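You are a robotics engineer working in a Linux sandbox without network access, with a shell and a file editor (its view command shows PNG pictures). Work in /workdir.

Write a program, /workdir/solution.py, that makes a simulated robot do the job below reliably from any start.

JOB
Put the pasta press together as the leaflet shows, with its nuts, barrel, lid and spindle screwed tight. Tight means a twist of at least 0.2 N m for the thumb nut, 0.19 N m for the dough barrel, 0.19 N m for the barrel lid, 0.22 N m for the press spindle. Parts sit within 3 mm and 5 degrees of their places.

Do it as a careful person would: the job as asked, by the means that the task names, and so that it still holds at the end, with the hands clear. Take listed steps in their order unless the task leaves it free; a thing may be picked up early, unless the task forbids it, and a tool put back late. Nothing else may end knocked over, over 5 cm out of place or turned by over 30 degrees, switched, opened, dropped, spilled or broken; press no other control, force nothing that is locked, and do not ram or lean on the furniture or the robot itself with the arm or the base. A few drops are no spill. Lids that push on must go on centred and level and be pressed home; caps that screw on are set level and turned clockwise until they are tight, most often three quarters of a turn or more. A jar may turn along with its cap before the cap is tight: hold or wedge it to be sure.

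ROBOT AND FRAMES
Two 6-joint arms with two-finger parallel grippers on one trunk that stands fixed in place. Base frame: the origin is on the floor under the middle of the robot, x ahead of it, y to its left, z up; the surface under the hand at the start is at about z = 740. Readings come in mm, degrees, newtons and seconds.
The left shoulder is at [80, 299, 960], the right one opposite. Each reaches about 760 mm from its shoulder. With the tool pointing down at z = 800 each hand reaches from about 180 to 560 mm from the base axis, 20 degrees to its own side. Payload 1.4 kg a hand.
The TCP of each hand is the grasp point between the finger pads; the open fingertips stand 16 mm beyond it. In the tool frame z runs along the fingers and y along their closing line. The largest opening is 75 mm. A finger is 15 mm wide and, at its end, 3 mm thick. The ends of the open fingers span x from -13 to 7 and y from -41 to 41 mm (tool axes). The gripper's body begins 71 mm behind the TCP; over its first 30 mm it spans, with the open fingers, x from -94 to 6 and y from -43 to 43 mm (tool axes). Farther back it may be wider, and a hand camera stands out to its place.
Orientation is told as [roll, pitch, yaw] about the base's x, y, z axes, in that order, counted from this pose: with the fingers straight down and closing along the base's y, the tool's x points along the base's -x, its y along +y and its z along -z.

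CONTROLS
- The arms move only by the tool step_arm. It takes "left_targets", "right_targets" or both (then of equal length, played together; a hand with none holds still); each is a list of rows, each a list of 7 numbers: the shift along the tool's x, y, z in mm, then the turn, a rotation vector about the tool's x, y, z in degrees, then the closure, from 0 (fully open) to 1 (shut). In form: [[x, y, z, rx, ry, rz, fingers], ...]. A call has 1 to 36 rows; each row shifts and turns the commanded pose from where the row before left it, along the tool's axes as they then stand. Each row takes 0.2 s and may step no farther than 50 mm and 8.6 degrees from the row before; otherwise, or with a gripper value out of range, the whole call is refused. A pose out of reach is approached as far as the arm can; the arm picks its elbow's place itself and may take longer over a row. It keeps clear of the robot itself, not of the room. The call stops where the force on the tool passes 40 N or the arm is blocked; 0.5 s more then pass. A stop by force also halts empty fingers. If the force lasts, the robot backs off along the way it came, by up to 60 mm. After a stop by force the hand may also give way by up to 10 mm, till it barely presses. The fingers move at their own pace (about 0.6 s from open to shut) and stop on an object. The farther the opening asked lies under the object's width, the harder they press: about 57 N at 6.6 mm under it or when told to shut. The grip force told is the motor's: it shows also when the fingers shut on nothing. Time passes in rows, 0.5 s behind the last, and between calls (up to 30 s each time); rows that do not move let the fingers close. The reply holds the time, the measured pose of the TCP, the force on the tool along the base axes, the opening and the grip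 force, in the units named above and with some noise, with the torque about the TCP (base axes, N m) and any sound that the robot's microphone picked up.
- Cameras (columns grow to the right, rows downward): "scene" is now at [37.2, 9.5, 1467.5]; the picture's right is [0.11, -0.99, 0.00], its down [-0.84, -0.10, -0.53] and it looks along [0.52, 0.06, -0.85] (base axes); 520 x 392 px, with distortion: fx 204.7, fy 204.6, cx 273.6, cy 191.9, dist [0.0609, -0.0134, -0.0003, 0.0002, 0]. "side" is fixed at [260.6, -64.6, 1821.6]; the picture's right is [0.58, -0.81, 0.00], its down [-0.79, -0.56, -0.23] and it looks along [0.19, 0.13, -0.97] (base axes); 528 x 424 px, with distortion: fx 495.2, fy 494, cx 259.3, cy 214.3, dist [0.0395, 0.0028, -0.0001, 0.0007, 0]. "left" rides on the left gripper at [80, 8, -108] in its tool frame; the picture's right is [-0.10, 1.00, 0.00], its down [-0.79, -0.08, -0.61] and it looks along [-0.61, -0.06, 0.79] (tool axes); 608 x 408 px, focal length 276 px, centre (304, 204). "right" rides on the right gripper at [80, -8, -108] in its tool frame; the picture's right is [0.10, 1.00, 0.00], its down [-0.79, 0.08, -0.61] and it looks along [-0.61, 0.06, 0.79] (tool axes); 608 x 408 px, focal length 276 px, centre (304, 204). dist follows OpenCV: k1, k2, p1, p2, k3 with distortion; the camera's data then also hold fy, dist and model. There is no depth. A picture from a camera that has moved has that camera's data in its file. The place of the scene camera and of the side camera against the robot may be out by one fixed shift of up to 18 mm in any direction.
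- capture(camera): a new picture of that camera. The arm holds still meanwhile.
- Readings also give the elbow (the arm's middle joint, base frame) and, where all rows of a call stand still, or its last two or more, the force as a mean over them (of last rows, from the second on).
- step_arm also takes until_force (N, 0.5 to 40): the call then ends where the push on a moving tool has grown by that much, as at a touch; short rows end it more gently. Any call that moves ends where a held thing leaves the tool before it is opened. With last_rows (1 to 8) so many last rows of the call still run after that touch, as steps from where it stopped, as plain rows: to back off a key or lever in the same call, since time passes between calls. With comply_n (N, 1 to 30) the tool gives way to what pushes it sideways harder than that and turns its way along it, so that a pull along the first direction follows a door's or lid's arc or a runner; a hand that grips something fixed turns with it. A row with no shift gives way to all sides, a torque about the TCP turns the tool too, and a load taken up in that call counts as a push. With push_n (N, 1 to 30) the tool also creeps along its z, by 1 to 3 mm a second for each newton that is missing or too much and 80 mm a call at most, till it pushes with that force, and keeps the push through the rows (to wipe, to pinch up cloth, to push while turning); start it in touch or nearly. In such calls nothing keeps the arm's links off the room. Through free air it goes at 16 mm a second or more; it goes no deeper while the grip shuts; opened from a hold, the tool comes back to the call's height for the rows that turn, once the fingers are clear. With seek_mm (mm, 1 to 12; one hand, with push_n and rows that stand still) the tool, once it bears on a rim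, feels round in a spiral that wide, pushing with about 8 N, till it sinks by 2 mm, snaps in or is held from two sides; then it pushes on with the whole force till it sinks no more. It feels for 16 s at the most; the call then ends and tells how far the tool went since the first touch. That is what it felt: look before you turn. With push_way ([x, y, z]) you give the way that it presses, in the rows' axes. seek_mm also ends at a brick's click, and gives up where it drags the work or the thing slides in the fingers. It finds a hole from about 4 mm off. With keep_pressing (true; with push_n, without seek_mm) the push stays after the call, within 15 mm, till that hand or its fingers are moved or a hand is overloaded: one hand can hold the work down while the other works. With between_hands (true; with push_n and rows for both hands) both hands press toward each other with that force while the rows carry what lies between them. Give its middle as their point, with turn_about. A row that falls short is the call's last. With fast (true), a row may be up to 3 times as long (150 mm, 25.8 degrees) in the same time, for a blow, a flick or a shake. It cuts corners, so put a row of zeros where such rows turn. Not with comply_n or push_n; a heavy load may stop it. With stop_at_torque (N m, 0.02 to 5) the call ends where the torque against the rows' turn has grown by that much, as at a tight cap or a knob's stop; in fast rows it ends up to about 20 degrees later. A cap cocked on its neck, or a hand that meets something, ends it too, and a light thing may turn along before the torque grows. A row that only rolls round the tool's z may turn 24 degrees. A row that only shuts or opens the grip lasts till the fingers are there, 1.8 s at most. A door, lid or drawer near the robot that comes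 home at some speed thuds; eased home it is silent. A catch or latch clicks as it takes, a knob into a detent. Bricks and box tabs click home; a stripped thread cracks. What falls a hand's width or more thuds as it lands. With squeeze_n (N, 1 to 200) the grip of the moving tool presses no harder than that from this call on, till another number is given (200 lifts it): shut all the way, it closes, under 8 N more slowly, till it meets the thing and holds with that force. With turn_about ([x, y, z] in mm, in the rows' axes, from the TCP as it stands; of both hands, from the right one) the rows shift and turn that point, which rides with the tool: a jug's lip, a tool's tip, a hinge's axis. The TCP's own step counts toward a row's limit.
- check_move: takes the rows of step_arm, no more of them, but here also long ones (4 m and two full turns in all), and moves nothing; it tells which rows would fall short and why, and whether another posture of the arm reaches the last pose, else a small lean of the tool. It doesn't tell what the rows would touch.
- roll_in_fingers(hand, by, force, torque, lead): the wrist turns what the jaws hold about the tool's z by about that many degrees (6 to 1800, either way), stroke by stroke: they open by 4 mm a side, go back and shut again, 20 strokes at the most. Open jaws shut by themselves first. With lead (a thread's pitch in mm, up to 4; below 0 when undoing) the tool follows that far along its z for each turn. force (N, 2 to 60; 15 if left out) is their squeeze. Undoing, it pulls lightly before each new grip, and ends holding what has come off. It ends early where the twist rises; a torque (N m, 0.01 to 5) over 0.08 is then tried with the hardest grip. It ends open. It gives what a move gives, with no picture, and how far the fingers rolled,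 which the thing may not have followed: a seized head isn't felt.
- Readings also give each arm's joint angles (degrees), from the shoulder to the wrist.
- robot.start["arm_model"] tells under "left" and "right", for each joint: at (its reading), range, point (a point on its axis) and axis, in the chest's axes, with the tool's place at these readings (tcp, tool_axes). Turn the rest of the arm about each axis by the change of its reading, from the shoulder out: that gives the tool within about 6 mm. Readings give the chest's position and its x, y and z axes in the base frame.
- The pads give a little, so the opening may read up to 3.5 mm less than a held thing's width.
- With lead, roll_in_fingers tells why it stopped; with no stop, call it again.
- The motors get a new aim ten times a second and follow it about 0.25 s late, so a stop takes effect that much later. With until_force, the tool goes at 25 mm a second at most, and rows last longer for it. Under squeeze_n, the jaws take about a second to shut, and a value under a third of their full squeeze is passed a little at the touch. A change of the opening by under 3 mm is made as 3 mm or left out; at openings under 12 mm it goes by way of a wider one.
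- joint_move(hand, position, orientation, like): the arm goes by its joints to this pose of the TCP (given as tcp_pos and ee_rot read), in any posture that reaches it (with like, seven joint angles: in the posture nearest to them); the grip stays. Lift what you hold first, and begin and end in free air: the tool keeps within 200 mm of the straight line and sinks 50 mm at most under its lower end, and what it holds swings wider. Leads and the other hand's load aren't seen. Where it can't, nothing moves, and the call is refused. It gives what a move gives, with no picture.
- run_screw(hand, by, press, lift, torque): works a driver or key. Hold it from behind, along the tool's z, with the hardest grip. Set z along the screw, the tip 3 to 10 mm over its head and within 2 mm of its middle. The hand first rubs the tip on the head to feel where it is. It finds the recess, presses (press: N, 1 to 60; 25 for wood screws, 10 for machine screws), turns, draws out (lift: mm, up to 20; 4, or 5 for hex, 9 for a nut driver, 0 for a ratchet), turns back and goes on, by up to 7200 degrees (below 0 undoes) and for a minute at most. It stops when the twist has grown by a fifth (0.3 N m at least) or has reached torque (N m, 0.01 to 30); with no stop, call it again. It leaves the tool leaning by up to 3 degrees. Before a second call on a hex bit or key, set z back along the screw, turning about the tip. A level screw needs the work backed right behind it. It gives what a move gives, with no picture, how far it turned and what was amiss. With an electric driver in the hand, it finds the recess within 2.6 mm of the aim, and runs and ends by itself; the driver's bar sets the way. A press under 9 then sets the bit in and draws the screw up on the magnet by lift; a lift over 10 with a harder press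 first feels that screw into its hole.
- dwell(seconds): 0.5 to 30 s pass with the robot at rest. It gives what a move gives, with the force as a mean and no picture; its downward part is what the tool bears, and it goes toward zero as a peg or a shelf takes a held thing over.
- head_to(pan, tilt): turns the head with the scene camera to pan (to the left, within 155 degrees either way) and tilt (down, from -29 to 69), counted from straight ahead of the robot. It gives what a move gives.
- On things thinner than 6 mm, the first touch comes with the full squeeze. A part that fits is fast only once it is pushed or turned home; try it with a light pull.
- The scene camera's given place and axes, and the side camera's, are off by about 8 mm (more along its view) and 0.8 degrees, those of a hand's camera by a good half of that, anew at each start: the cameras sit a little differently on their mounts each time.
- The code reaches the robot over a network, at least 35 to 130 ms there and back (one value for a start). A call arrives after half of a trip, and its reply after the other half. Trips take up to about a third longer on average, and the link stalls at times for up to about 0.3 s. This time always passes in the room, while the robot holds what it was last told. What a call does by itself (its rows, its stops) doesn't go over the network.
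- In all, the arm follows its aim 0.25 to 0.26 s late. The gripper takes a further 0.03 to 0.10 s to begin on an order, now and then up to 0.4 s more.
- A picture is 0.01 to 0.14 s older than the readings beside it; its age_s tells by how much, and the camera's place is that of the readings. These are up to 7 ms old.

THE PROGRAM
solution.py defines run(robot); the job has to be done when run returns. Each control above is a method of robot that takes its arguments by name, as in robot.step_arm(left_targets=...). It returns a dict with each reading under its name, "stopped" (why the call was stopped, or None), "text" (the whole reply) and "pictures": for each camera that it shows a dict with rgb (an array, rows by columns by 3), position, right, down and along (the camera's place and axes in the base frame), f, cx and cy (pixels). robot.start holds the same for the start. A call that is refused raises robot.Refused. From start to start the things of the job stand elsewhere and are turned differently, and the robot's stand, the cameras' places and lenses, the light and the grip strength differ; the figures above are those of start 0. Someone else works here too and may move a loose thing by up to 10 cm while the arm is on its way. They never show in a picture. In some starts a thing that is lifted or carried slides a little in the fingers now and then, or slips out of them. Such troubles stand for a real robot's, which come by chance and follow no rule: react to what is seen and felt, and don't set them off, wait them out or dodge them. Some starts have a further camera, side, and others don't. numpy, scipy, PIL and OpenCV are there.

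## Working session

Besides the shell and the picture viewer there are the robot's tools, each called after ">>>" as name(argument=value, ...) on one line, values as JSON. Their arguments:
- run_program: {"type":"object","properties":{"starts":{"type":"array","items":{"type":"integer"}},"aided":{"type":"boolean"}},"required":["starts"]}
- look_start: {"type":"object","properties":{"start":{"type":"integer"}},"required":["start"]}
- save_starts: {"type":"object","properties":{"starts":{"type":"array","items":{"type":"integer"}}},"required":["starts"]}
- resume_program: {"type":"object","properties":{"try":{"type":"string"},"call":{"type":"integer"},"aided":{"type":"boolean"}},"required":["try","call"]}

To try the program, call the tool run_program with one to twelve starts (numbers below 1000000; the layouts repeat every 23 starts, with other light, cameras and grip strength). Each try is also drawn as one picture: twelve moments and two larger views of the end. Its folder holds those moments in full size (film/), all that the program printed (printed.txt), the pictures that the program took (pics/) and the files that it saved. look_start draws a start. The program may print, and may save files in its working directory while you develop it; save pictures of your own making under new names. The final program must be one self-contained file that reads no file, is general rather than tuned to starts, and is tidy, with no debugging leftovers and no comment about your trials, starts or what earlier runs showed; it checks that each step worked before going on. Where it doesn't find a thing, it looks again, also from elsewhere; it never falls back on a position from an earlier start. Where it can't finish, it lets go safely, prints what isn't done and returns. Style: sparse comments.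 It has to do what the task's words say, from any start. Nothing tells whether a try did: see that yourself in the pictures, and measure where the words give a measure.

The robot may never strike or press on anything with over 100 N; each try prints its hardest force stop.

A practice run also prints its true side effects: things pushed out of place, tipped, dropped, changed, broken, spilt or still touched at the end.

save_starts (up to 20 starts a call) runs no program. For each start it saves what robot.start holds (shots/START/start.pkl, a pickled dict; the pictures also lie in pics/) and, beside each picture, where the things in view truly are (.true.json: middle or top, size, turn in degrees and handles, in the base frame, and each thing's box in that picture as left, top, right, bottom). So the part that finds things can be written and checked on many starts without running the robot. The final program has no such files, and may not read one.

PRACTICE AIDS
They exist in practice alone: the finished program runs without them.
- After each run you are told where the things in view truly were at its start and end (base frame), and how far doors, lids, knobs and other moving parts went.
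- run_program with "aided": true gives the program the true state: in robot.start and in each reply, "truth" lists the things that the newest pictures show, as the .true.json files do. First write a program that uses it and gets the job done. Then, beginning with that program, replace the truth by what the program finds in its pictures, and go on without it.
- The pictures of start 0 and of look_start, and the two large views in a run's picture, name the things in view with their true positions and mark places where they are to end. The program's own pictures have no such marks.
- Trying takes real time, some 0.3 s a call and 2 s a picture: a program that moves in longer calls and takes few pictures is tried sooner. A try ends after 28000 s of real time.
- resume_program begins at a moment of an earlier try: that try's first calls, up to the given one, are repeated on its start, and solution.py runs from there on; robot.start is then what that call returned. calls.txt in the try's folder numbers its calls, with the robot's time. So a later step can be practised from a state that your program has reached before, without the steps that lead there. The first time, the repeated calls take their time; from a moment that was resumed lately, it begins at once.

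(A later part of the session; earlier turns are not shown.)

>>> run_program(starts=[104,105,106,107,108,109,110,111,112,113,114,115], aided=true)

```text
start 104: the program ran to its end; ended at 870 s after 525 calls; force stops 0; side effects: none; picture: runs/037_start104/film.png
truly, at the start (base frame, mm): pasta press base middle [407.0, 25.0, 787.0], turned 178.0 degrees; pasta dish middle [540.0, 246.0, 753.0], turned 117.0 degrees; three-armed plate middle [568.0, -215.0, 749.0], turned -159.0 degrees; wooden leg middle [442.0, -464.0, 770.0], turned -123.0 degrees; wooden leg middle [661.0, 90.0, 770.0], turned -102.0 degrees; wooden leg middle [637.0, -78.0, 770.0], turned -91.0 degrees; pasta die middle [476.0, 363.0, 749.0], turned -56.0 degrees; dough piston middle [581.0, 52.0, 761.0], turned 100.0 degrees; dough barrel middle [407.0, 208.0, 778.0], turned -10.0 degrees; barrel lid middle [674.0, 223.0, 751.0], turned 41.0 degrees; press spindle middle [415.0, -373.0, 767.0], turned -170.0 degrees; thumb nut middle [449.0, -223.0, 747.0], turned -92.0 degrees; thumb nut middle [441.0, -289.0, 747.0], turned -128.0 degrees; thumb nut middle [608.0, -354.0, 747.0], turned 142.0 degrees; spindle holder middle [525.0, -365.0, 755.0], turned -90.0 degrees
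truly, at the end (base frame, mm): pasta press base middle [291.0, 39.0, 787.0], turned -128.0 degrees; pasta dish middle [291.0, 40.0, 767.0], turned 72.0 degrees; three-armed plate middle [571.0, -220.0, 749.0], turned -158.0 degrees; wooden leg middle [300.0, 104.0, 784.0], turned -45.0 degrees; wooden leg middle [230.0, 14.0, 784.0], turned -166.0 degrees; wooden leg middle [343.0, -2.0, 784.0], turned -65.0 degrees; pasta die middle [476.0, 363.0, 749.0], turned -56.0 degrees; dough piston middle [581.0, 52.0, 761.0], turned 100.0 degrees; dough barrel middle [407.0, 208.0, 778.0], turned -10.0 degrees; barrel lid middle [674.0, 223.0, 751.0], turned 41.0 degrees; press spindle middle [415.0, -373.0, 767.0], turned -170.0 degrees; thumb nut middle [449.0, -223.0, 747.0], turned -92.0 degrees; thumb nut middle [441.0, -289.0, 747.0], turned -128.0 degrees; thumb nut middle [608.0, -354.0, 747.0], turned 142.0 degrees; spindle holder middle [525.0, -365.0, 755.0], turned -90.0 degrees; fine juice sieve middle [500.0, -685.0, 753.0], turned -90.0 degrees
Setback: the leg is not where it was
Setback: the plate is not between the fingers
Setback: the plate is not between the fingers
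Setback: the plate is not between the fingers
Setback: the plate is not between the fingers
Setback: the plate is not between the fingers
Setback: the plate is not between the fingers
Setback: the plate is not between the fingers
Setback: the plate is not between the fingers
Setback: the right arm was stopped: stopped in row 4 (right hand): the held thing left the tool; the commanded pose is now the measured one
Stopping: too many setbacks
Not done: plate, nut, nut, nut, die, barrel, piston, lid, spindle

start 105: the program ran to its end; ended at 833 s after 468 calls; force stops 0; side effects: none; picture: runs/037_start105/film.png
truly, at the start (base frame, mm): pasta press base middle [508.0, 67.0, 787.0], turned -89.0 degrees; pasta dish middle [555.0, 233.0, 753.0], turned 9.0 degrees; three-armed plate middle [551.0, -122.0, 749.0], turned -78.0 degrees; wooden leg middle [458.0, -371.0, 770.0], turned 64.0 degrees; wooden leg middle [453.0, 208.0, 770.0], turned -103.0 degrees; wooden leg middle [344.0, -103.0, 770.0], turned -62.0 degrees; pasta die middle [393.0, 433.0, 749.0], turned 2.0 degrees; dough piston middle [360.0, 292.0, 761.0], turned 23.0 degrees; dough barrel middle [267.0, 145.0, 778.0], turned 19.0 degrees; barrel lid middle [644.0, 355.0, 751.0], turned 15.0 degrees; press spindle middle [409.0, -197.0, 767.0], turned -24.0 degrees; thumb nut middle [643.0, -284.0, 747.0], turned -13.0 degrees; thumb nut middle [333.0, 21.0, 747.0], turned -125.0 degrees; thumb nut middle [430.0, -103.0, 747.0], turned -87.0 degrees; spindle holder middle [525.0, -265.0, 755.0], turned -90.0 degrees; small reamer cone middle [565.0, -445.0, 760.0], turned -90.0 degrees
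truly, at the end (base frame, mm): pasta press base middle [298.0, 26.0, 787.0], turned -40.0 degrees; pasta dish middle [298.0, 27.0, 767.0], turned -12.0 degrees; three-armed plate middle [309.0, 38.0, 823.0], turned -41.0 degrees; wooden leg middle [341.0, 76.0, 784.0], turned 127.0 degrees; wooden leg middle [320.0, -36.0, 784.0], turned -142.0 degrees; wooden leg middle [233.0, 38.0, 784.0], turned -63.0 degrees; pasta die middle [393.0, 433.0, 749.0], turned 2.0 degrees; dough piston middle [360.0, 292.0, 761.0], turned 23.0 degrees; dough barrel middle [469.0, 352.0, 778.0], turned 63.0 degrees; barrel lid middle [644.0, 355.0, 751.0], turned 15.0 degrees; press spindle middle [409.0, -197.0, 767.0], turned -24.0 degrees; thumb nut middle [213.0, -120.0, 747.0], turned 71.0 degrees; thumb nut middle [320.0, -37.0, 829.0], turned -91.0 degrees; thumb nut middle [233.0, 38.0, 829.0], turned -2.0 degrees; spindle holder middle [525.0, -265.0, 755.0], turned -90.0 degrees; fine juice sieve middle [500.0, -585.0, 753.0], turned -90.0 degrees
Setback: joint_move was refused: it found no way there; nothing moved
Setback: joint_move was refused: it found no way there; nothing moved
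Setback: joint_move was refused: it found no way there; nothing moved
Setback: joint_move was refused: it found no way there; nothing moved
Setback: joint_move was refused: it found no way there; nothing moved
Setback: joint_move was refused: it found no way there; nothing moved
Setback: joint_move was refused: it found no way there; nothing moved
Setback: joint_move was refused: it found no way there; nothing moved
Setback: joint_move was refused: it found no way there; nothing moved
Stopping: too many setbacks
Setback: joint_move was refused: it found no way there; nothing moved
Setback: joint_move was refused: it found no way there; nothing moved
Setback: joint_move was refused: it found no way there; nothing moved
Not done: nut, die, barrel, piston, lid, spindle

start 106: the program ran to its end; ended at 1539 s after 801 calls; force stops 0; side effects: none; picture: runs/037_start106/film.png
truly, at the start (base frame, mm): pasta press base middle [520.0, 70.0, 787.0], turned -90.0 degrees; pasta dish middle [347.0, 97.0, 753.0], turned 19.0 degrees; three-armed plate middle [634.0, -143.0, 749.0], turned -90.0 degrees; wooden leg middle [612.0, 231.0, 770.0], turned -70.0 degrees; wooden leg middle [516.0, -171.0, 770.0], turned -106.0 degrees; wooden leg middle [427.0, -259.0, 770.0], turned -135.0 degrees; pasta die middle [381.0, 415.0, 749.0], turned 53.0 degrees; dough piston middle [239.0, 199.0, 761.0], turned -24.0 degrees; dough barrel middle [664.0, 46.0, 778.0], turned 38.0 degrees; barrel lid middle [471.0, 426.0, 751.0], turned 5.0 degrees; press spindle middle [418.0, -81.0, 767.0], turned -23.0 degrees; thumb nut middle [261.0, -95.0, 747.0], turned -99.0 degrees; thumb nut middle [322.0, -2.0, 747.0], turned 10.0 degrees; thumb nut middle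 [515.0, -54.0, 747.0], turned -170.0 degrees; spindle holder middle [525.0, -265.0, 755.0], turned -90.0 degrees; small reamer cone middle [565.0, -445.0, 760.0], turned -90.0 degrees
truly, at the end (base frame, mm): pasta press base middle [286.0, 43.0, 787.0], turned 26.0 degrees; pasta dish middle [285.0, 42.0, 767.0], turned -28.0 degrees; three-armed plate middle [303.0, 41.0, 823.0], turned -95.0 degrees; wooden leg middle [257.0, 103.0, 784.0], turned -135.0 degrees; wooden leg middle [248.0, -12.0, 784.0], turned -65.0 degrees; wooden leg middle [351.0, 37.0, 784.0], turned -92.0 degrees; pasta die middle [286.0, 43.0, 831.0], turned -18.0 degrees; dough piston middle [285.0, 43.0, 861.0], turned 7.0 degrees; dough barrel middle [286.0, 43.0, 861.0], turned 81.0 degrees; barrel lid middle [286.0, 43.0, 900.0], turned -9.0 degrees; press spindle middle [286.0, 43.0, 912.0], turned -50.0 degrees; thumb nut middle [352.0, 38.0, 829.0], turned -53.0 degrees; thumb nut middle [248.0, -12.0, 829.0], turned 26.0 degrees; thumb nut middle [257.0, 102.0, 829.0], turned 167.0 degrees; fine juice sieve middle [500.0, -585.0, 753.0], turned -90.0 degrees; small reamer cone middle [565.0, -445.0, 760.0], turned -90.0 degrees
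Setback: the right arm was stopped: stopped in row 5 (right hand): the held thing left the tool; the commanded pose is now the measured one
The pasta press is put together.

start 107: the program ran to its end; ended at 1540 s after 820 calls; force stops 0; side effects: none; picture: runs/037_start107/film.png
truly, at the start (base frame, mm): pasta press base middle [570.0, -80.0, 787.0], turned -90.0 degrees; pasta dish middle [461.0, 258.0, 753.0], turned -94.0 degrees; three-armed plate middle [680.0, -257.0, 749.0], turned -99.0 degrees; wooden leg middle [482.0, -216.0, 770.0], turned -81.0 degrees; wooden leg middle [705.0, 40.0, 770.0], turned -11.0 degrees; wooden leg middle [438.0, -338.0, 770.0], turned 24.0 degrees; pasta die middle [418.0, 98.0, 749.0], turned -140.0 degrees; dough piston middle [428.0, -35.0, 761.0], turned 108.0 degrees; dough barrel middle [612.0, 83.0, 778.0], turned -9.0 degrees; barrel lid middle [712.0, 176.0, 751.0], turned 105.0 degrees; press spindle middle [507.0, -286.0, 767.0], turned 59.0 degrees; thumb nut middle [540.0, 72.0, 747.0], turned -125.0 degrees; thumb nut middle [401.0, -107.0, 747.0], turned 17.0 degrees; thumb nut middle [326.0, -49.0, 747.0], turned 148.0 degrees; spindle holder middle [575.0, -415.0, 755.0], turned -90.0 degrees
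truly, at the end (base frame, mm): pasta press base middle [321.0, -50.0, 787.0], turned 174.0 degrees; pasta dish middle [320.0, -50.0, 767.0], turned -140.0 degrees; three-armed plate middle [337.0, -44.0, 823.0], turned -66.0 degrees; wooden leg middle [381.0, -24.0, 784.0], turned -52.0 degrees; wooden leg middle [268.0, -11.0, 784.0], turned -93.0 degrees; wooden leg middle [314.0, -116.0, 784.0], turned 68.0 degrees; pasta die middle [321.0, -50.0, 831.0], turned -165.0 degrees; dough piston middle [320.0, -51.0, 861.0], turned 117.0 degrees; dough barrel middle [321.0, -51.0, 861.0], turned 50.0 degrees; barrel lid middle [321.0, -51.0, 900.0], turned 157.0 degrees; press spindle middle [321.0, -51.0, 912.0], turned 53.0 degrees; thumb nut middle [314.0, -116.0, 829.0], turned -177.0 degrees; thumb nut middle [268.0, -11.0, 829.0], turned 78.0 degrees; thumb nut middle [381.0, -24.0, 829.0], turned -176.0 degrees; spindle holder middle [575.0, -415.0, 755.0], turned -90.0 degrees
The pasta press is put together.

start 108: the program ran to its end; ended at 1474 s after 804 calls; force stops 0; side effects: none; picture: runs/037_start108/film.png
truly, at the start (base frame, mm): pasta press base middle [520.0, -130.0, 787.0], turned -90.0 degrees; pasta dish middle [416.0, 48.0, 753.0], turned -100.0 degrees; three-armed plate middle [647.0, -307.0, 749.0], turned -97.0 degrees; wooden leg middle [438.0, -405.0, 770.0], turned -159.0 degrees; wooden leg middle [369.0, -93.0, 770.0], turned -163.0 degrees; wooden leg middle [649.0, -433.0, 770.0], turned 75.0 degrees; pasta die middle [469.0, 217.0, 749.0], turned -98.0 degrees; dough piston middle [662.0, -64.0, 761.0], turned -10.0 degrees; dough barrel middle [616.0, 146.0, 778.0], turned 176.0 degrees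; barrel lid middle [632.0, 28.0, 751.0], turned -163.0 degrees; press spindle middle [450.0, -311.0, 767.0], turned -87.0 degrees; thumb nut middle [361.0, -307.0, 747.0], turned -166.0 degrees; thumb nut middle [374.0, -238.0, 747.0], turned -93.0 degrees; thumb nut middle [435.0, -558.0, 747.0], turned 62.0 degrees; spindle holder middle [525.0, -465.0, 755.0], turned -90.0 degrees
truly, at the end (base frame, mm): pasta press base middle [286.0, -20.0, 787.0], turned -73.0 degrees; pasta dish middle [285.0, -20.0, 767.0], turned -107.0 degrees; three-armed plate middle [303.0, -15.0, 823.0], turned -73.0 degrees; wooden leg middle [271.0, -84.0, 784.0], turned -147.0 degrees; wooden leg middle [349.0, -1.0, 784.0], turned 171.0 degrees; wooden leg middle [238.0, 25.0, 784.0], turned 128.0 degrees; pasta die middle [286.0, -20.0, 831.0], turned 178.0 degrees; dough piston middle [286.0, -21.0, 861.0], turned -20.0 degrees; dough barrel middle [287.0, -20.0, 861.0], turned -156.0 degrees; barrel lid middle [287.0, -20.0, 900.0], turned -113.0 degrees; press spindle middle [287.0, -20.0, 912.0], turned -6.0 degrees; thumb nut middle [238.0, 25.0, 829.0], turned -81.0 degrees; thumb nut middle [272.0, -84.0, 829.0], turned -75.0 degrees; thumb nut middle [349.0, -1.0, 829.0], turned 111.0 degrees; spindle holder middle [525.0, -465.0, 755.0], turned -90.0 degrees; small reamer cone middle [565.0, -645.0, 760.0], turned -90.0 degrees
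The pasta press is put together.

start 109: the program ran to its end; ended at 1515 s after 840 calls; force stops 0; side effects: none; picture: runs/037_start109/film.png
truly, at the start (base frame, mm): pasta press base middle [521.0, -38.0, 787.0], turned -88.0 degrees; pasta dish middle [318.0, 274.0, 753.0], turned -79.0 degrees; three-armed plate middle [619.0, -214.0, 749.0], turned -87.0 degrees; wooden leg middle [469.0, -345.0, 770.0], turned 110.0 degrees; wooden leg middle [475.0, -208.0, 770.0], turned 116.0 degrees; wooden leg middle [318.0, -119.0, 770.0], turned 94.0 degrees; pasta die middle [467.0, 165.0, 749.0], turned -10.0 degrees; dough piston middle [368.0, 26.0, 761.0], turned 163.0 degrees; dough barrel middle [657.0, 186.0, 778.0], turned 53.0 degrees; barrel lid middle [497.0, 297.0, 751.0], turned 73.0 degrees; press spindle middle [628.0, -339.0, 767.0], turned 92.0 degrees; thumb nut middle [441.0, 98.0, 747.0], turned 121.0 degrees; thumb nut middle [341.0, -208.0, 747.0], turned -173.0 degrees; thumb nut middle [684.0, -401.0, 747.0], turned -47.0 degrees; spindle holder middle [607.0, -369.0, 755.0], turned -81.0 degrees
truly, at the end (base frame, mm): pasta press base middle [293.0, -34.0, 787.0], turned -122.0 degrees; pasta dish middle [292.0, -33.0, 767.0], turned -142.0 degrees; three-armed plate middle [294.0, -17.0, 823.0], turned -2.0 degrees; wooden leg middle [295.0, 32.0, 784.0], turned 160.0 degrees; wooden leg middle [235.0, -65.0, 784.0], turned 112.0 degrees; pasta die middle [294.0, -34.0, 831.0], turned -58.0 degrees; dough piston middle [294.0, -35.0, 861.0], turned 166.0 degrees; dough barrel middle [294.0, -34.0, 861.0], turned 78.0 degrees; barrel lid middle [294.0, -34.0, 900.0], turned -165.0 degrees;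 press spindle middle [294.0, -34.0, 912.0], turned -156.0 degrees; thumb nut middle [235.0, -65.0, 829.0], turned 115.0 degrees; thumb nut middle [349.0, -68.0, 829.0], turned -113.0 degrees; thumb nut middle [295.0, 32.0, 829.0], turned -63.0 degrees; fine juice sieve middle [500.0, -685.0, 753.0], turned -90.0 degrees; small reamer cone middle [565.0, -545.0, 760.0], turned -90.0 degrees
The pasta press is put together.

start 110: the program ran to its end; ended at 1448 s after 804 calls; force stops 0; side effects: none; picture: runs/037_start110/film.png
truly, at the start (base frame, mm): pasta press base middle [483.0, -43.0, 787.0], turned -92.0 degrees; pasta dish middle [390.0, 150.0, 753.0], turned 73.0 degrees; three-armed plate middle [636.0, -227.0, 749.0], turned -92.0 degrees; wooden leg middle [634.0, -117.0, 770.0], turned 129.0 degrees; wooden leg middle [517.0, -189.0, 770.0], turned 30.0 degrees; wooden leg middle [331.0, -103.0, 770.0], turned 11.0 degrees; pasta die middle [327.0, 266.0, 749.0], turned 151.0 degrees; dough piston middle [665.0, 72.0, 761.0], turned -105.0 degrees; dough barrel middle [511.0, 302.0, 778.0], turned 13.0 degrees; barrel lid middle [634.0, 280.0, 751.0], turned 136.0 degrees; press spindle middle [429.0, -341.0, 767.0], turned -67.0 degrees; thumb nut middle [534.0, 97.0, 747.0], turned -39.0 degrees; thumb nut middle [438.0, -238.0, 747.0], turned 6.0 degrees; thumb nut middle [458.0, -428.0, 747.0], turned -171.0 degrees; spindle holder middle [525.0, -365.0, 755.0], turned -90.0 degrees; small reamer cone middle [565.0, -545.0, 760.0], turned -90.0 degrees
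truly, at the end (base frame, mm): pasta press base middle [295.0, 25.0, 787.0], turned -3.0 degrees; pasta dish middle [295.0, 26.0, 767.0], turned 44.0 degrees; three-armed plate middle [297.0, 42.0, 823.0], turned -3.0 degrees; wooden leg middle [298.0, 91.0, 784.0], turned 165.0 degrees; wooden leg middle [236.0, -5.0, 784.0], turned 70.0 degrees; wooden leg middle [350.0, -10.0, 784.0], turned 16.0 degrees; pasta die middle [295.0, 26.0, 831.0], turned 104.0 degrees; dough piston middle [296.0, 26.0, 861.0], turned -134.0 degrees; dough barrel middle [296.0, 25.0, 861.0], turned -44.0 degrees; barrel lid middle [296.0, 25.0, 900.0], turned 155.0 degrees; press spindle middle [296.0, 25.0, 912.0], turned 42.0 degrees; thumb nut middle [236.0, -5.0, 829.0], turned 41.0 degrees; thumb nut middle [299.0, 91.0, 829.0], turned 94.0 degrees; thumb nut middle [351.0, -11.0, 829.0], turned -70.0 degrees; spindle holder middle [525.0, -365.0, 755.0], turned -90.0 degrees; fine juice sieve middle [500.0, -685.0, 753.0], turned -90.0 degrees
Setback: the base is not where it was
The pasta press is put together.

start 111: the program ran to its end; ended at 1386 s after 755 calls; force stops 0; side effects: none; picture: runs/037_start111/film.png
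truly, at the start (base frame, mm): pasta press base middle [507.0, -34.0, 787.0], turned 84.0 degrees; pasta dish middle [593.0, 144.0, 753.0], turned -93.0 degrees; three-armed plate middle [570.0, -281.0, 749.0], turned -110.0 degrees; wooden leg middle [389.0, -347.0, 770.0], turned -156.0 degrees; wooden leg middle [552.0, -515.0, 770.0], turned -94.0 degrees; wooden leg middle [649.0, 42.0, 770.0], turned -17.0 degrees; pasta die middle [349.0, -94.0, 749.0], turned 7.0 degrees; dough piston middle [310.0, 16.0, 761.0], turned -126.0 degrees; dough barrel middle [487.0, 212.0, 778.0], turned 7.0 degrees; barrel lid middle [433.0, 327.0, 751.0], turned -47.0 degrees; press spindle middle [335.0, -369.0, 767.0], turned 84.0 degrees; thumb nut middle [352.0, -187.0, 747.0], turned 2.0 degrees; thumb nut middle [449.0, -356.0, 747.0], turned -79.0 degrees; thumb nut middle [335.0, -443.0, 747.0], turned 172.0 degrees; spindle holder middle [525.0, -415.0, 755.0], turned -90.0 degrees
truly, at the end (base frame, mm): pasta press base middle [295.0, -46.0, 787.0], turned 58.0 degrees; pasta dish middle [294.0, -45.0, 767.0], turned -146.0 degrees; three-armed plate middle [310.0, -38.0, 823.0], turned -63.0 degrees; wooden leg middle [353.0, -16.0, 784.0], turned -102.0 degrees; wooden leg middle [292.0, -112.0, 784.0], turned -32.0 degrees; wooden leg middle [239.0, -11.0, 784.0], turned -80.0 degrees; pasta die middle [295.0, -47.0, 831.0], turned 17.0 degrees; dough piston middle [296.0, -46.0, 861.0], turned -130.0 degrees; dough barrel middle [295.0, -46.0, 861.0], turned 33.0 degrees; barrel lid middle [295.0, -46.0, 900.0], turned -37.0 degrees; press spindle middle [295.0, -46.0, 912.0], turned -144.0 degrees; thumb nut middle [239.0, -11.0, 829.0], turned 73.0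 degrees; thumb nut middle [292.0, -112.0, 829.0], turned 4.0 degrees; thumb nut middle [353.0, -15.0, 829.0], turned -71.0 degrees; spindle holder middle [525.0, -415.0, 755.0], turned -90.0 degrees; small reamer cone middle [565.0, -595.0, 760.0], turned -90.0 degrees
The pasta press is put together.

start 112: the program ran to its end; ended at 1589 s after 845 calls; force stops 0; side effects: none; picture: runs/037_start112/film.png
truly, at the start (base frame, mm): pasta press base middle [503.0, -63.0, 787.0], turned -91.0 degrees; pasta dish middle [501.0, 119.0, 753.0], turned -86.0 degrees; three-armed plate middle [625.0, -267.0, 749.0], turned 162.0 degrees; wooden leg middle [392.0, 62.0, 770.0], turned -156.0 degrees; wooden leg middle [453.0, -530.0, 770.0], turned 51.0 degrees; wooden leg middle [626.0, -119.0, 770.0], turned -94.0 degrees; pasta die middle [395.0, 186.0, 749.0], turned 4.0 degrees; dough piston middle [646.0, 65.0, 761.0], turned 86.0 degrees; dough barrel middle [330.0, -98.0, 778.0], turned 42.0 degrees; barrel lid middle [598.0, 286.0, 751.0], turned -100.0 degrees; press spindle middle [480.0, -201.0, 767.0], turned -53.0 degrees; thumb nut middle [322.0, -261.0, 747.0], turned -17.0 degrees; thumb nut middle [393.0, -364.0, 747.0], turned 167.0 degrees; thumb nut middle [591.0, -388.0, 747.0], turned -111.0 degrees; spindle holder middle [525.0, -415.0, 755.0], turned -90.0 degrees; small reamer cone middle [565.0, -595.0, 760.0], turned -90.0 degrees
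truly, at the end (base frame, mm): pasta press base middle [277.0, -52.0, 787.0], turned 145.0 degrees; pasta dish middle [277.0, -52.0, 767.0], turned -32.0 degrees; three-armed plate middle [294.0, -54.0, 823.0], turned -95.0 degrees; wooden leg middle [250.0, 9.0, 784.0], turned -178.0 degrees; wooden leg middle [239.0, -106.0, 784.0], turned 130.0 degrees; wooden leg middle [343.0, -58.0, 784.0], turned -82.0 degrees; pasta die middle [278.0, -51.0, 831.0], turned -36.0 degrees; dough piston middle [278.0, -51.0, 861.0], turned 49.0 degrees; dough barrel middle [278.0, -52.0, 861.0], turned 108.0 degrees; barrel lid middle [278.0, -52.0, 900.0], turned -90.0 degrees; press spindle middle [278.0, -52.0, 912.0], turned 42.0 degrees; thumb nut middle [343.0, -57.0, 829.0], turned 75.0 degrees; thumb nut middle [250.0, 8.0, 829.0], turned -87.0 degrees; thumb nut middle [239.0, -106.0, 829.0], turned 107.0 degrees; spindle holder middle [525.0, -415.0, 755.0], turned -90.0 degrees; small reamer cone middle [565.0, -595.0, 760.0], turned -90.0 degrees
Setback: the right arm was stopped: stopped in row 7 (right hand): the held thing left the tool; the commanded pose is now the measured one
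Setback: the left arm was stopped: stopped in row 4 (left hand): the held thing left the tool; the commanded pose is now the measured one
The pasta press is put together.

start 113: the program ran to its end; ended at 1570 s after 905 calls; force stops 0; side effects: none; picture: runs/037_start113/film.png
truly, at the start (base frame, mm): pasta press base middle [678.0, -1.0, 787.0], turned 91.0 degrees; pasta dish middle [363.0, -96.0, 753.0], turned 61.0 degrees; three-armed plate middle [645.0, -237.0, 749.0], turned 172.0 degrees; wooden leg middle [502.0, -291.0, 770.0], turned -52.0 degrees; wooden leg middle [541.0, 94.0, 770.0], turned 172.0 degrees; wooden leg middle [493.0, -410.0, 770.0], turned 35.0 degrees; pasta die middle [481.0, 124.0, 749.0], turned -117.0 degrees; dough piston middle [471.0, -29.0, 761.0], turned 176.0 degrees; dough barrel middle [405.0, 214.0, 778.0], turned 0.0 degrees; barrel lid middle [688.0, 242.0, 751.0], turned 26.0 degrees; press spindle middle [515.0, -174.0, 767.0], turned 173.0 degrees; thumb nut middle [614.0, 127.0, 747.0], turned -89.0 degrees; thumb nut middle [524.0, -225.0, 747.0], turned -57.0 degrees; thumb nut middle [709.0, -418.0, 747.0], turned 146.0 degrees; spindle holder middle [575.0, -365.0, 755.0], turned -90.0 degrees; small reamer cone middle [615.0, -545.0, 760.0], turned -90.0 degrees
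truly, at the end (base frame, mm): pasta press base middle [294.0, -55.0, 787.0], turned 45.0 degrees; pasta dish middle [293.0, -56.0, 767.0], turned 84.0 degrees; three-armed plate middle [290.0, -72.0, 823.0], turned 165.0 degrees; wooden leg middle [357.0, -39.0, 784.0], turned -12.0 degrees; wooden leg middle [247.0, -8.0, 784.0], turned 122.0 degrees; wooden leg middle [276.0, -119.0, 784.0], turned 89.0 degrees; pasta die middle [294.0, -55.0, 831.0], turned -109.0 degrees; dough piston middle [294.0, -55.0, 861.0], turned -172.0 degrees; dough barrel middle [294.0, -56.0, 861.0], turned 23.0 degrees; barrel lid middle [294.0, -56.0, 900.0], turned 32.0 degrees; press spindle middle [294.0, -56.0, 912.0], turned -143.0 degrees; thumb nut middle [358.0, -38.0, 829.0], turned -109.0 degrees; thumb nut middle [247.0, -9.0, 829.0], turned 88.0 degrees; thumb nut middle [277.0, -119.0, 829.0], turned -141.0 degrees; spindle holder middle [575.0, -365.0, 755.0], turned -90.0 degrees; fine juice sieve middle [550.0, -685.0, 753.0], turned -90.0 degrees
Setback: the right arm was stopped: stopped in row 4 (right hand): the held thing left the tool; the commanded pose is now the measured one
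Setback: the left arm was stopped: stopped in row 5 (left hand): the held thing left the tool; the commanded pose is now the measured one
The pasta press is put together.

start 114: the program ran to its end; ended at 1503 s after 783 calls; force stops 0; side effects: none; picture: runs/037_start114/film.png
truly, at the start (base frame, mm): pasta press base middle [539.0, -76.0, 787.0], turned -92.0 degrees; pasta dish middle [316.0, -33.0, 753.0], turned -101.0 degrees; three-armed plate middle [637.0, -274.0, 749.0], turned -87.0 degrees; wooden leg middle [441.0, -238.0, 770.0], turned -36.0 degrees; wooden leg middle [668.0, -134.0, 770.0], turned -50.0 degrees; wooden leg middle [425.0, -287.0, 770.0], turned -123.0 degrees; pasta die middle [466.0, 201.0, 749.0], turned 49.0 degrees; dough piston middle [651.0, 231.0, 761.0], turned 140.0 degrees; dough barrel middle [605.0, 74.0, 778.0], turned -165.0 degrees; barrel lid middle [433.0, 80.0, 751.0], turned -4.0 degrees; press spindle middle [444.0, -363.0, 767.0], turned 134.0 degrees; thumb nut middle [679.0, 27.0, 747.0], turned 6.0 degrees; thumb nut middle [373.0, -198.0, 747.0], turned 27.0 degrees; thumb nut middle [292.0, -424.0, 747.0], turned 92.0 degrees; spindle holder middle [525.0, -415.0, 755.0], turned -90.0 degrees
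truly, at the end (base frame, mm): pasta press base middle [294.0, -34.0, 787.0], turned 159.0 degrees; pasta dish middle [293.0, -34.0, 767.0], turned -98.0 degrees; three-armed plate middle [310.0, -32.0, 823.0], turned -81.0 degrees; wooden leg middle [270.0, -96.0, 784.0], turned -16.0 degrees; wooden leg middle [252.0, 16.0, 784.0], turned 16.0 degrees; wooden leg middle [359.0, -24.0, 784.0], turned -83.0 degrees; pasta die middle [293.0, -34.0, 831.0], turned 5.0 degrees; dough piston middle [293.0, -35.0, 861.0], turned 91.0 degrees; dough barrel middle [293.0, -35.0, 861.0], turned -99.0 degrees; barrel lid middle [293.0, -35.0, 900.0], turned 43.0 degrees; press spindle middle [293.0, -35.0, 912.0], turned -144.0 degrees; thumb nut middle [359.0, -24.0, 829.0], turned -14.0 degrees; thumb nut middle [270.0, -96.0, 829.0], turned 91.0 degrees; thumb nut middle [252.0, 17.0, 829.0], turned -150.0 degrees; spindle holder middle [525.0, -415.0, 755.0], turned -90.0 degrees; small reamer cone middle [565.0, -595.0, 760.0], turned -90.0 degrees
Setback: the left arm was stopped: out of reach
The pasta press is put together.

start 115: the program ran to its end; ended at 1631 s after 893 calls; force stops 0; side effects: none; picture: runs/037_start115/film.png
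truly, at the start (base frame, mm): pasta press base middle [519.0, 35.0, 787.0], turned 95.0 degrees; pasta dish middle [489.0, 215.0, 753.0], turned -42.0 degrees; three-armed plate middle [621.0, -182.0, 749.0], turned -90.0 degrees; wooden leg middle [403.0, -51.0, 770.0], turned -82.0 degrees; wooden leg middle [661.0, 99.0, 770.0], turned 109.0 degrees; wooden leg middle [477.0, -94.0, 770.0], turned -2.0 degrees; pasta die middle [377.0, 368.0, 749.0], turned 38.0 degrees; dough piston middle [640.0, 167.0, 761.0], turned -167.0 degrees; dough barrel middle [324.0, 207.0, 778.0], turned -172.0 degrees; barrel lid middle [516.0, 426.0, 751.0], turned -76.0 degrees; press spindle middle [410.0, -117.0, 767.0], turned -87.0 degrees; thumb nut middle [321.0, -63.0, 747.0], turned 126.0 degrees; thumb nut middle [273.0, -3.0, 747.0], turned -128.0 degrees; thumb nut middle [414.0, -239.0, 747.0], turned -38.0 degrees; spindle holder middle [525.0, -315.0, 755.0], turned -90.0 degrees; small reamer cone middle [565.0, -495.0, 760.0], turned -90.0 degrees
truly, at the end (base frame, mm): pasta press base middle [285.0, 23.0, 787.0], turned 35.0 degrees; pasta dish middle [286.0, 23.0, 767.0], turned -104.0 degrees; three-armed plate middle [303.0, 24.0, 823.0], turned -85.0 degrees; wooden leg middle [257.0, -37.0, 784.0], turned -127.0 degrees; wooden leg middle [352.0, 29.0, 784.0], turned 57.0 degrees; wooden leg middle [247.0, 77.0, 784.0], turned -8.0 degrees; pasta die middle [286.0, 24.0, 831.0], turned -53.0 degrees; dough piston middle [286.0, 24.0, 861.0], turned 133.0 degrees; dough barrel middle [286.0, 23.0, 861.0], turned -165.0 degrees; barrel lid middle [286.0, 23.0, 900.0], turned -40.0 degrees; press spindle middle [286.0, 23.0, 912.0], turned -94.0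 degrees; thumb nut middle [248.0, 77.0, 829.0], turned 153.0 degrees; thumb nut middle [351.0, 29.0, 829.0], turned 119.0 degrees; thumb nut middle [258.0, -37.0, 829.0], turned 1.0 degrees; fine juice sieve middle [500.0, -635.0, 753.0], turned -90.0 degrees; small reamer cone middle [565.0, -495.0, 760.0], turned -90.0 degrees
Setback: the right arm was stopped: stopped in row 4 (right hand): the held thing left the tool; the commanded pose is now the measured one
Setback: the left arm was stopped: stopped in row 4 (left hand): the held thing left the tool; the commanded pose is now the measured one
The pasta press is put together.
```

```bash
cd /workdir/runs; grep -v settle 037_start104/out.txt | sed -n '/INSERT plate/,$p' | cut -c1-250 | head -60
```

```text
454s #284 INSERT plate 0 0.32 right Grip(yaw=10.667807203838878, tilt=10, hold=Hold(pinch=19.5, width=51, opening=61, wall=0, short=0)) Grip(yaw=41.54757861725295, tilt=10, hold=Hold(pinch=19.5, width=51, opening=61, wall=0, short=0))
468s #288 look plate:0.94 nut:0.94 piston:0.84 holder:0.81
470s #290 look plate:0.91 nut:0.98 piston:0.80
476s #294 look plate:0.89 nut:0.91 piston:0.79
476s #294 take plate pinch at [-0.24 -0.34  7.79] lean [-0.2  -0.03  0.01]
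477s #295 gap 0.0 40.4
477s #295 SETBACK the plate is not between the fingers
485s #300 look base:0.88 dish:0.97 leg:0.82 leg:0.84 leg:0.92 plate:0.80 nut:1.00 barrel:0.93 piston:0.56
488s #302 look base:0.84 dish:0.98 leg:0.94 nut:0.98 nut:0.94 nut:0.63 barrel:0.96 spindle:0.77 holder:0.95
491s #304 look nut:0.86 nut:0.98 piston:0.85 lid:1.00 spindle:0.83 holder:0.64
491s #304 spots [(0.65, array([ 562., -205.,  740.])), (0.65, array([ 562., -206.,  740.]))] [(0.42, array([ 574., -204.])), (0.33, array([ 574., -264.])), (0.31, array([ 594., -156.])), (0.31, array([ 474., -624.]))]
497s #306 look plate:0.94 nut:0.95 nut:0.95 piston:0.81 holder:0.80
500s #308 look plate:0.59 nut:0.65 nut:0.16 holder:0.65
505s #310 look base:0.68 plate:0.37 nut:0.04 nut:0.15 nut:0.30 barrel:1.00 piston:0.51 holder:0.00
505s #310 best pose [(0, 363)]
505s #310 examined plate [0.94 0.58 0.38 0.95 0.69 0.38] [ 561.68 -205.56  748.64] 0.01 
505s #310 INSERT plate 0 0.02 right Grip(yaw=10.660987045403033, tilt=10, hold=Hold(pinch=19.5, width=51, opening=61, wall=0, short=0)) Grip(yaw=41.61620038787078, tilt=10, hold=Hold(pinch=19.5, width=51, opening=61, wall=0, short=0))
512s #312 look plate:0.94 nut:0.91 piston:0.83 lid:1.00 holder:0.81
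513s #314 look plate:0.93 nut:0.90 piston:0.78
520s #320 look plate:0.86 nut:0.96 piston:0.87
522s #322 take plate pinch at [-1.28  0.15  6.39] lean [-0.05  0.41  0.17]
524s #323 gap 0.0 40.0
524s #323 SETBACK the plate is not between the fingers
532s #328 look base:0.77 dish:0.97 leg:0.16 leg:0.83 leg:0.93 barrel:0.90 piston:0.41
535s #330 look base:0.83 dish:0.99 leg:0.94 nut:0.97 nut:0.93 nut:0.63 barrel:0.96 spindle:0.76 holder:0.91
538s #332 look nut:0.85 nut:0.96 piston:0.89 lid:1.00 spindle:0.81 holder:0.69
538s #332 spots [(0.64, array([ 562., -206.,  740.])), (0.64, array([ 562., -205.,  740.]))] [(0.4, array([ 576., -204.])), (0.39, array([ 540., -218.])), (0.33, array([ 574., -264.])), (0.31, array([ 594., -156.]))]
544s #334 look plate:0.91 nut:0.98 nut:0.97 piston:0.84 holder:0.76
547s #336 look plate:0.79 nut:0.98 nut:0.88 holder:0.68
551s #338 look base:0.68 plate:0.41 nut:0.00 nut:0.11 nut:0.22 barrel:1.00 piston:0.47 holder:0.00
551s #338 best pose [(0, 351)]
551s #338 examined plate [0.91 0.9  0.38 0.91 0.89 0.35] [ 561.83 -205.64  748.6 ] 0.02 
551s #338 INSERT plate 0 0.02 right Grip(yaw=10.649310880540735, tilt=10, hold=Hold(pinch=19.5, width=51, opening=61, wall=0, short=0)) Grip(yaw=41.53973125346175, tilt=10, hold=Hold(pinch=19.5, width=51, opening=61, wall=0, short=0))
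558s #340 look plate:0.91 nut:0.93 piston:0.86 lid:1.00 holder:0.80
560s #342 look plate:0.93 nut:0.97 piston:0.80
564s #345 look plate:0.86 nut:0.90 piston:0.63
568s #349 take plate pinch at [-0.21  0.06  6.93] lean [ 0.43  0.52 -0.02]
570s #350 gap 0.0 39.6
570s #350 SETBACK the plate is not between the fingers
578s #355 look base:0.80 dish:0.97 leg:0.95 leg:0.92 barrel:0.88 piston:0.76
581s #357 look base:0.85 dish:0.96 leg:0.97 nut:0.98 nut:0.94 nut:0.79 barrel:0.97 spindle:0.77 holder:0.91
584s #359 look nut:0.91 nut:0.96 piston:0.92 lid:1.00 spindle:0.81 holder:0.69
584s #359 spots [(0.66, array([ 562., -205.,  740.])), (0.66, array([ 561., -205.,  740.]))] [(0.42, array([ 576., -204.])), (0.39, array([ 540., -216.])), (0.31, array([ 572., -260.])), (0.31, array([ 472., -622.]))]
590s #361 look plate:0.68 nut:1.00 nut:0.95 piston:0.87 holder:0.78
593s #363 look plate:0.72 nut:0.99 nut:0.91 holder:0.69
597s #365 look base:0.74 plate:0.83 nut:1.00 nut:0.97 nut:0.93 barrel:1.00 piston:0.99 holder:0.00
597s #365 best pose [(0, 398)]
597s #365 examined plate [0.93 0.89 0.44 0.93 0.9  0.91] [ 561.88 -204.76  748.54] 0.02 
597s #365 INSERT plate 0 0.02 right Grip(yaw=10.745158948601485, tilt=10, hold=Hold(pinch=19.5, width=51, opening=61, wall=0, short=0)) Grip(yaw=41.86860871887221, tilt=10, hold=Hold(pinch=19.5, width=51, opening=61, wall=0, short=0))
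603s #367 look plate:0.92 nut:0.94 piston:0.87 lid:1.00 holder:0.83
605s #369 look plate:0.93 nut:0.98 piston:0.79
608s #372 look plate:0.88 nut:0.88 piston:0.78
609s #373 take plate pinch at [-0.95  0.76  5.89] lean [-0.03  0.42 -0.3 ]
611s #374 gap 0.0 40.2
611s #374 SETBACK the plate is not between the fingers
619s #379 look base:0.81 dish:0.97 leg:0.92 leg:0.89 barrel:0.86 piston:0.62
622s #381 look base:0.82 dish:0.99 leg:0.92 nut:0.96 nut:0.94 nut:0.78 barrel:1.00 spindle:0.78 holder:0.91
625s #383 look nut:0.96 nut:0.98 piston:0.90 lid:1.00 spindle:0.80 holder:0.73
625s #383 spots [(0.66, array([ 562., -206.,  740.])), (0.66, array([ 562., -206.,  740.]))] [(0.43, array([ 576., -204.])), (0.39, array([ 542., -218.])), (0.31, array([ 574., -262.])), (0.31, array([ 596., -156.]))]
630s #385 look plate:0.92 nut:1.00 nut:0.97 piston:0.89 holder:0.71
```

```bash
cd /workdir/runs; grep -B25 -m1 -A6 REFUSED 037_start105/out.txt | cut -c1-250; tail -32 037_start105/calls.txt | cut -c1-250 | head -24
```

```text
780s #428 CHECKPOINT nut
780s #428 ASIDE nut 3.22 right Grip(yaw=1.907020542496593, tilt=30, hold=Hold(pinch=13.5, width=26.6, opening=48, wall=0, short=0)) Grip(yaw=86.79279649503216, tilt=30, hold=Hold(pinch=13.5, width=26.6, opening=48, wall=0, short=0)) [ 215. -110.]
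787s #430 look nut:0.92
788s #432 look nut:0.93
788s #432 settle [-0.41 -0.23 -2.43  0.05  0.13  0.37]
790s #433 settle [-0.31  0.36 -3.46  0.1   0.31  0.03]
792s #434 settle [ 0.36 -1.32  2.36 -0.33 -0.05 -0.24]
792s #435 look nut:0.93 holder:0.62
792s #435 settle [ 0.27 -1.32  1.64 -0.35 -0.08 -0.27]
793s #436 settle [ 0.05  0.09  1.14 -0.08 -0.07 -0.19]
793s #436 take nut pinch at [-1.62  0.09  6.04] lean [0.08 0.07 0.19]
794s #437 gap 25.9 58.1
796s #439 look nut*:0.93
796s #439 held 0.93 [ 4.78  0.28 17.56] [-0.42  0.6   0.24] 25.9 truth (642,-283 z30-44 yaw-13 tilt0) (320,-37 z82-96 yaw-91 tilt0) (233,38 z82-96 yaw-2 tilt0)
803s #441 look base:0.73 dish:0.92 leg:0.84 leg:0.83 plate:0.80 nut:0.92 nut:0.94 nut*:0.92 lid:0.88
803s #441 held 0.92 [ 4.68  0.18 17.36] [-0.03 -0.45  0.01] 25.9 truth (217,-114 z26-41 yaw71 tilt1) (320,-37 z82-96 yaw-91 tilt0) (233,38 z82-96 yaw-2 tilt0)
805s #442 settle [ 0.03  1.47  0.58 -0.01  0.09  0.26]
806s #443 set down [ 211.66 -114.64  739.42] 1.22
810s #447 look base:0.85 dish:0.96 leg:0.75 leg:1.00 plate:0.85 nut:0.93 nut:0.72 nut:0.92 lid:0.98
810s #447 INSERT nut 0 2.58 left Grip(yaw=-81.97004278266778, tilt=0, hold=Hold(pinch=13.5, width=26.6, opening=48, wall=0, short=0)) Grip(yaw=33.81570004932568, tilt=0, hold=Hold(pinch=13.5, width=26.6, opening=48, wall=0, short=0))
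827s #452 look base:0.83 leg:0.95 nut:0.89 spindle:0.93 holder:0.99
829s #454 look base:0.87 leg:0.88 nut:0.98 spindle:0.90
829s #454 settle [ 1.08  1.33 -6.84  0.55  0.43  0.53]
830s #455 settle [-0.04 -0.69 -5.1   0.13  0.65  0.65]
831s #456 send stopped ["left hand out of reach, approached as far as the arm can: row 1 (row 1: the arm would meet the robot's body; short by 20.0 mm and 2.0 degrees)"] [ 1.4 -4.   0.4] [0. 0. 0.]
831s #457 REFUSED joint_move joint_move was refused: it found no way there; nothing moved
831s #457 SETBACK joint_move was refused: it found no way there; nothing moved
831s #458 REFUSED joint_move joint_move was refused: it found no way there; nothing moved
831s #458 SETBACK joint_move was refused: it found no way there; nothing moved
831s #459 REFUSED joint_move joint_move was refused: it found no way there; nothing moved
831s #459 SETBACK joint_move was refused: it found no way there; nothing moved
831s #460 REFUSED joint_move joint_move was refused: it found no way there; nothing moved
425 777.6 s step_arm
426 778.8 s step_arm
427 780.5 s step_arm
428 780.7 s capture
429 786.8 s step_arm
430 786.9 s capture
431 788.4 s step_arm
432 788.5 s capture
433 790.4 s step_arm
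434 791.5 s step_arm
435 791.6 s capture
436 792.7 s step_arm
437 794.5 s step_arm
438 795.9 s step_arm
439 796.0 s capture
440 803.0 s step_arm
441 803.2 s capture
442 804.8 s step_arm
443 806.2 s step_arm
444 807.3 s step_arm
445 808.6 s step_arm
446 810.4 s step_arm
447 810.6 s capture
448 817.3 s step_arm
```

```bash
cd /workdir/dev; cat zoom.py; cat crop.py; ls ../runs/037_start104/ov | tr '\n' ' ' | cut -c1-1200; python - <<'EOF'
import cv2, numpy as np
ims=[cv2.imread(f'/workdir/runs/037_start104/ov/{n:04d}.jpg') for n in (288,294)]
cv2.imwrite('/tmp/a.png',np.vstack(ims))
EOF
```

```text
"""zoom.py kind run:n ... : raw and overlaid crops round the nearest thing of that kind"""
from lib import *
kind=sys.argv[1]; ims=[]
for a in sys.argv[2:]:
    run,n=a.split(':'); job,pic=replay(run,int(n)); w=job.world
    if job.busy and job.busy.kind==kind and kind in ("die","spindle"): w.loosen(job.busy,[.7,.7,.7,1,1,3]); w.find_heading(pic,job.busy)
    w.observe(pic)
    fr={t:A for t,A in w.scene(pic).items() if t.kind==kind}
    t=min(fr,key=lambda t:norm(fr[t][:3,3]-apply(inv(pic.on_tool),[0,0,7])))
    c=pic.pixels(apply(fr[t],[0,0,t.shape.height/2])); r=int(1.5*max(t.shape.radius,t.shape.height/2)*pic.f/fr[t][2,3])+4
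    sc=300/(2*r); M=np.array([[sc,0,150-sc*c[0]],[0,sc,150-sc*c[1]]])
    raw=cv2.warpAffine(np.uint8(pic.image[:,:,::-1]),M,(300,300),flags=cv2.INTER_CUBIC); im=raw.copy()
    for _,X,u,nn,_s in w.outlines(pic,[t],w.x):
        e,wt=pic.edge_offsets(u,nn,1)
        for p,ee,ww in zip(u,e,wt): cv2.circle(im,tuple(int(v) for v in M@np.r_[p,1]),2,(0,255,0) if abs(ee)<1 and ww>.6 else (255,255,0) if abs(ee)<1 and ww>0 else (255,0,255),-1)
    cv2.putText(im,f'{a} {t.match or 0:.2f}',(3,14),0,.45,(0,0,255),1)
    ims.append(np.vstack([raw,im]))
grid(ims,min(len(ims),5))
"""crop.py run:n:x:y:z:r ... : raw crops round a point"""
from lib import *
ims=[]
for a in sys.argv[1:]:
    run,n,*v=a.split(':'); x,y,z,r=map(float,v); job,pic=replay(run,int(n)); w=job.world; w.observe(pic)
    X=apply(inv(pic.camera),[x,y,z]); c=pic.pixels(X); sc=150/(r*pic.f/X[2]); M=np.array([[sc,0,150-sc*c[0]],[0,sc,150-sc*c[1]]])
    im=cv2.warpAffine(np.uint8(pic.image[:,:,::-1]),M,(300,300),flags=cv2.INTER_CUBIC); cv2.putText(im,f'{run} {n}',(3,14),0,.45,(0,0,255),1); ims.append(im)
grid(ims,min(len(ims),5))
0051.jpg 0053.jpg 0058.jpg 0072.jpg 0074.jpg 0076.jpg 0078.jpg 0086.jpg 0102.jpg 0104.jpg 0106.jpg 0108.jpg 0118.jpg 0128.jpg 0130.jpg 0132.jpg 0140.jpg 0148.jpg 0159.jpg 0163.jpg 0167.jpg 0169.jpg 0171.jpg 0173.jpg 0175.jpg 0177.jpg 0179.jpg 0181.jpg 0183.jpg 0185.jpg 0187.jpg 0189.jpg 0192.jpg 0194.jpg 0196.jpg 0198.jpg 0210.jpg 0212.jpg 0214.jpg 0219.jpg 0225.jpg 0227.jpg 0229.jpg 0234.jpg 0248.jpg 0252.jpg 0254.jpg 0258.jpg 0261.jpg 0263.jpg 0265.jpg 0272.jpg 0284.jpg 0288.jpg 0290.jpg 0294.jpg 0300.jpg 0302.jpg 0304.jpg 0306.jpg 0308.jpg 0310.jpg 0312.jpg 0314.jpg 0320.jpg 0328.jpg 0330.jpg 0332.jpg 0334.jpg 0336.jpg 0338.jpg 0340.jpg 0342.jpg 0345.jpg 0355.jpg 0357.jpg 0359.jpg 0361.jpg 0363.jpg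 0365.jpg 0367.jpg 0369.jpg 0372.jpg 0379.jpg 0381.jpg 0383.jpg 0385.jpg 0387.jpg 0389.jpg 0391.jpg 0393.jpg 0397.jpg 0410.jpg 0412.jpg 0414.jpg 0416.jpg 0418.jpg 0420.jpg 0422.jpg 0424.jpg 0426.jpg 0428.jpg 0430.jpg 0433.jpg 0440.jpg 0442.jpg 0444.jpg 0446.jpg 0448.jpg 0450.jpg 0452.jpg 0454.jpg 0456.jpg 0460.jpg 0466.jpg 0468.jpg 0470.jpg 0472.jpg 0474.jpg 0476.jpg 0478.jpg 0480.jpg 0482.jpg 0487.jpg 0495.jpg 0497.jpg 0499.jpg 0501.jpg 0503.jpg 0505.jpg 0507.jpg 0509.jpg 0515.jpg 
```

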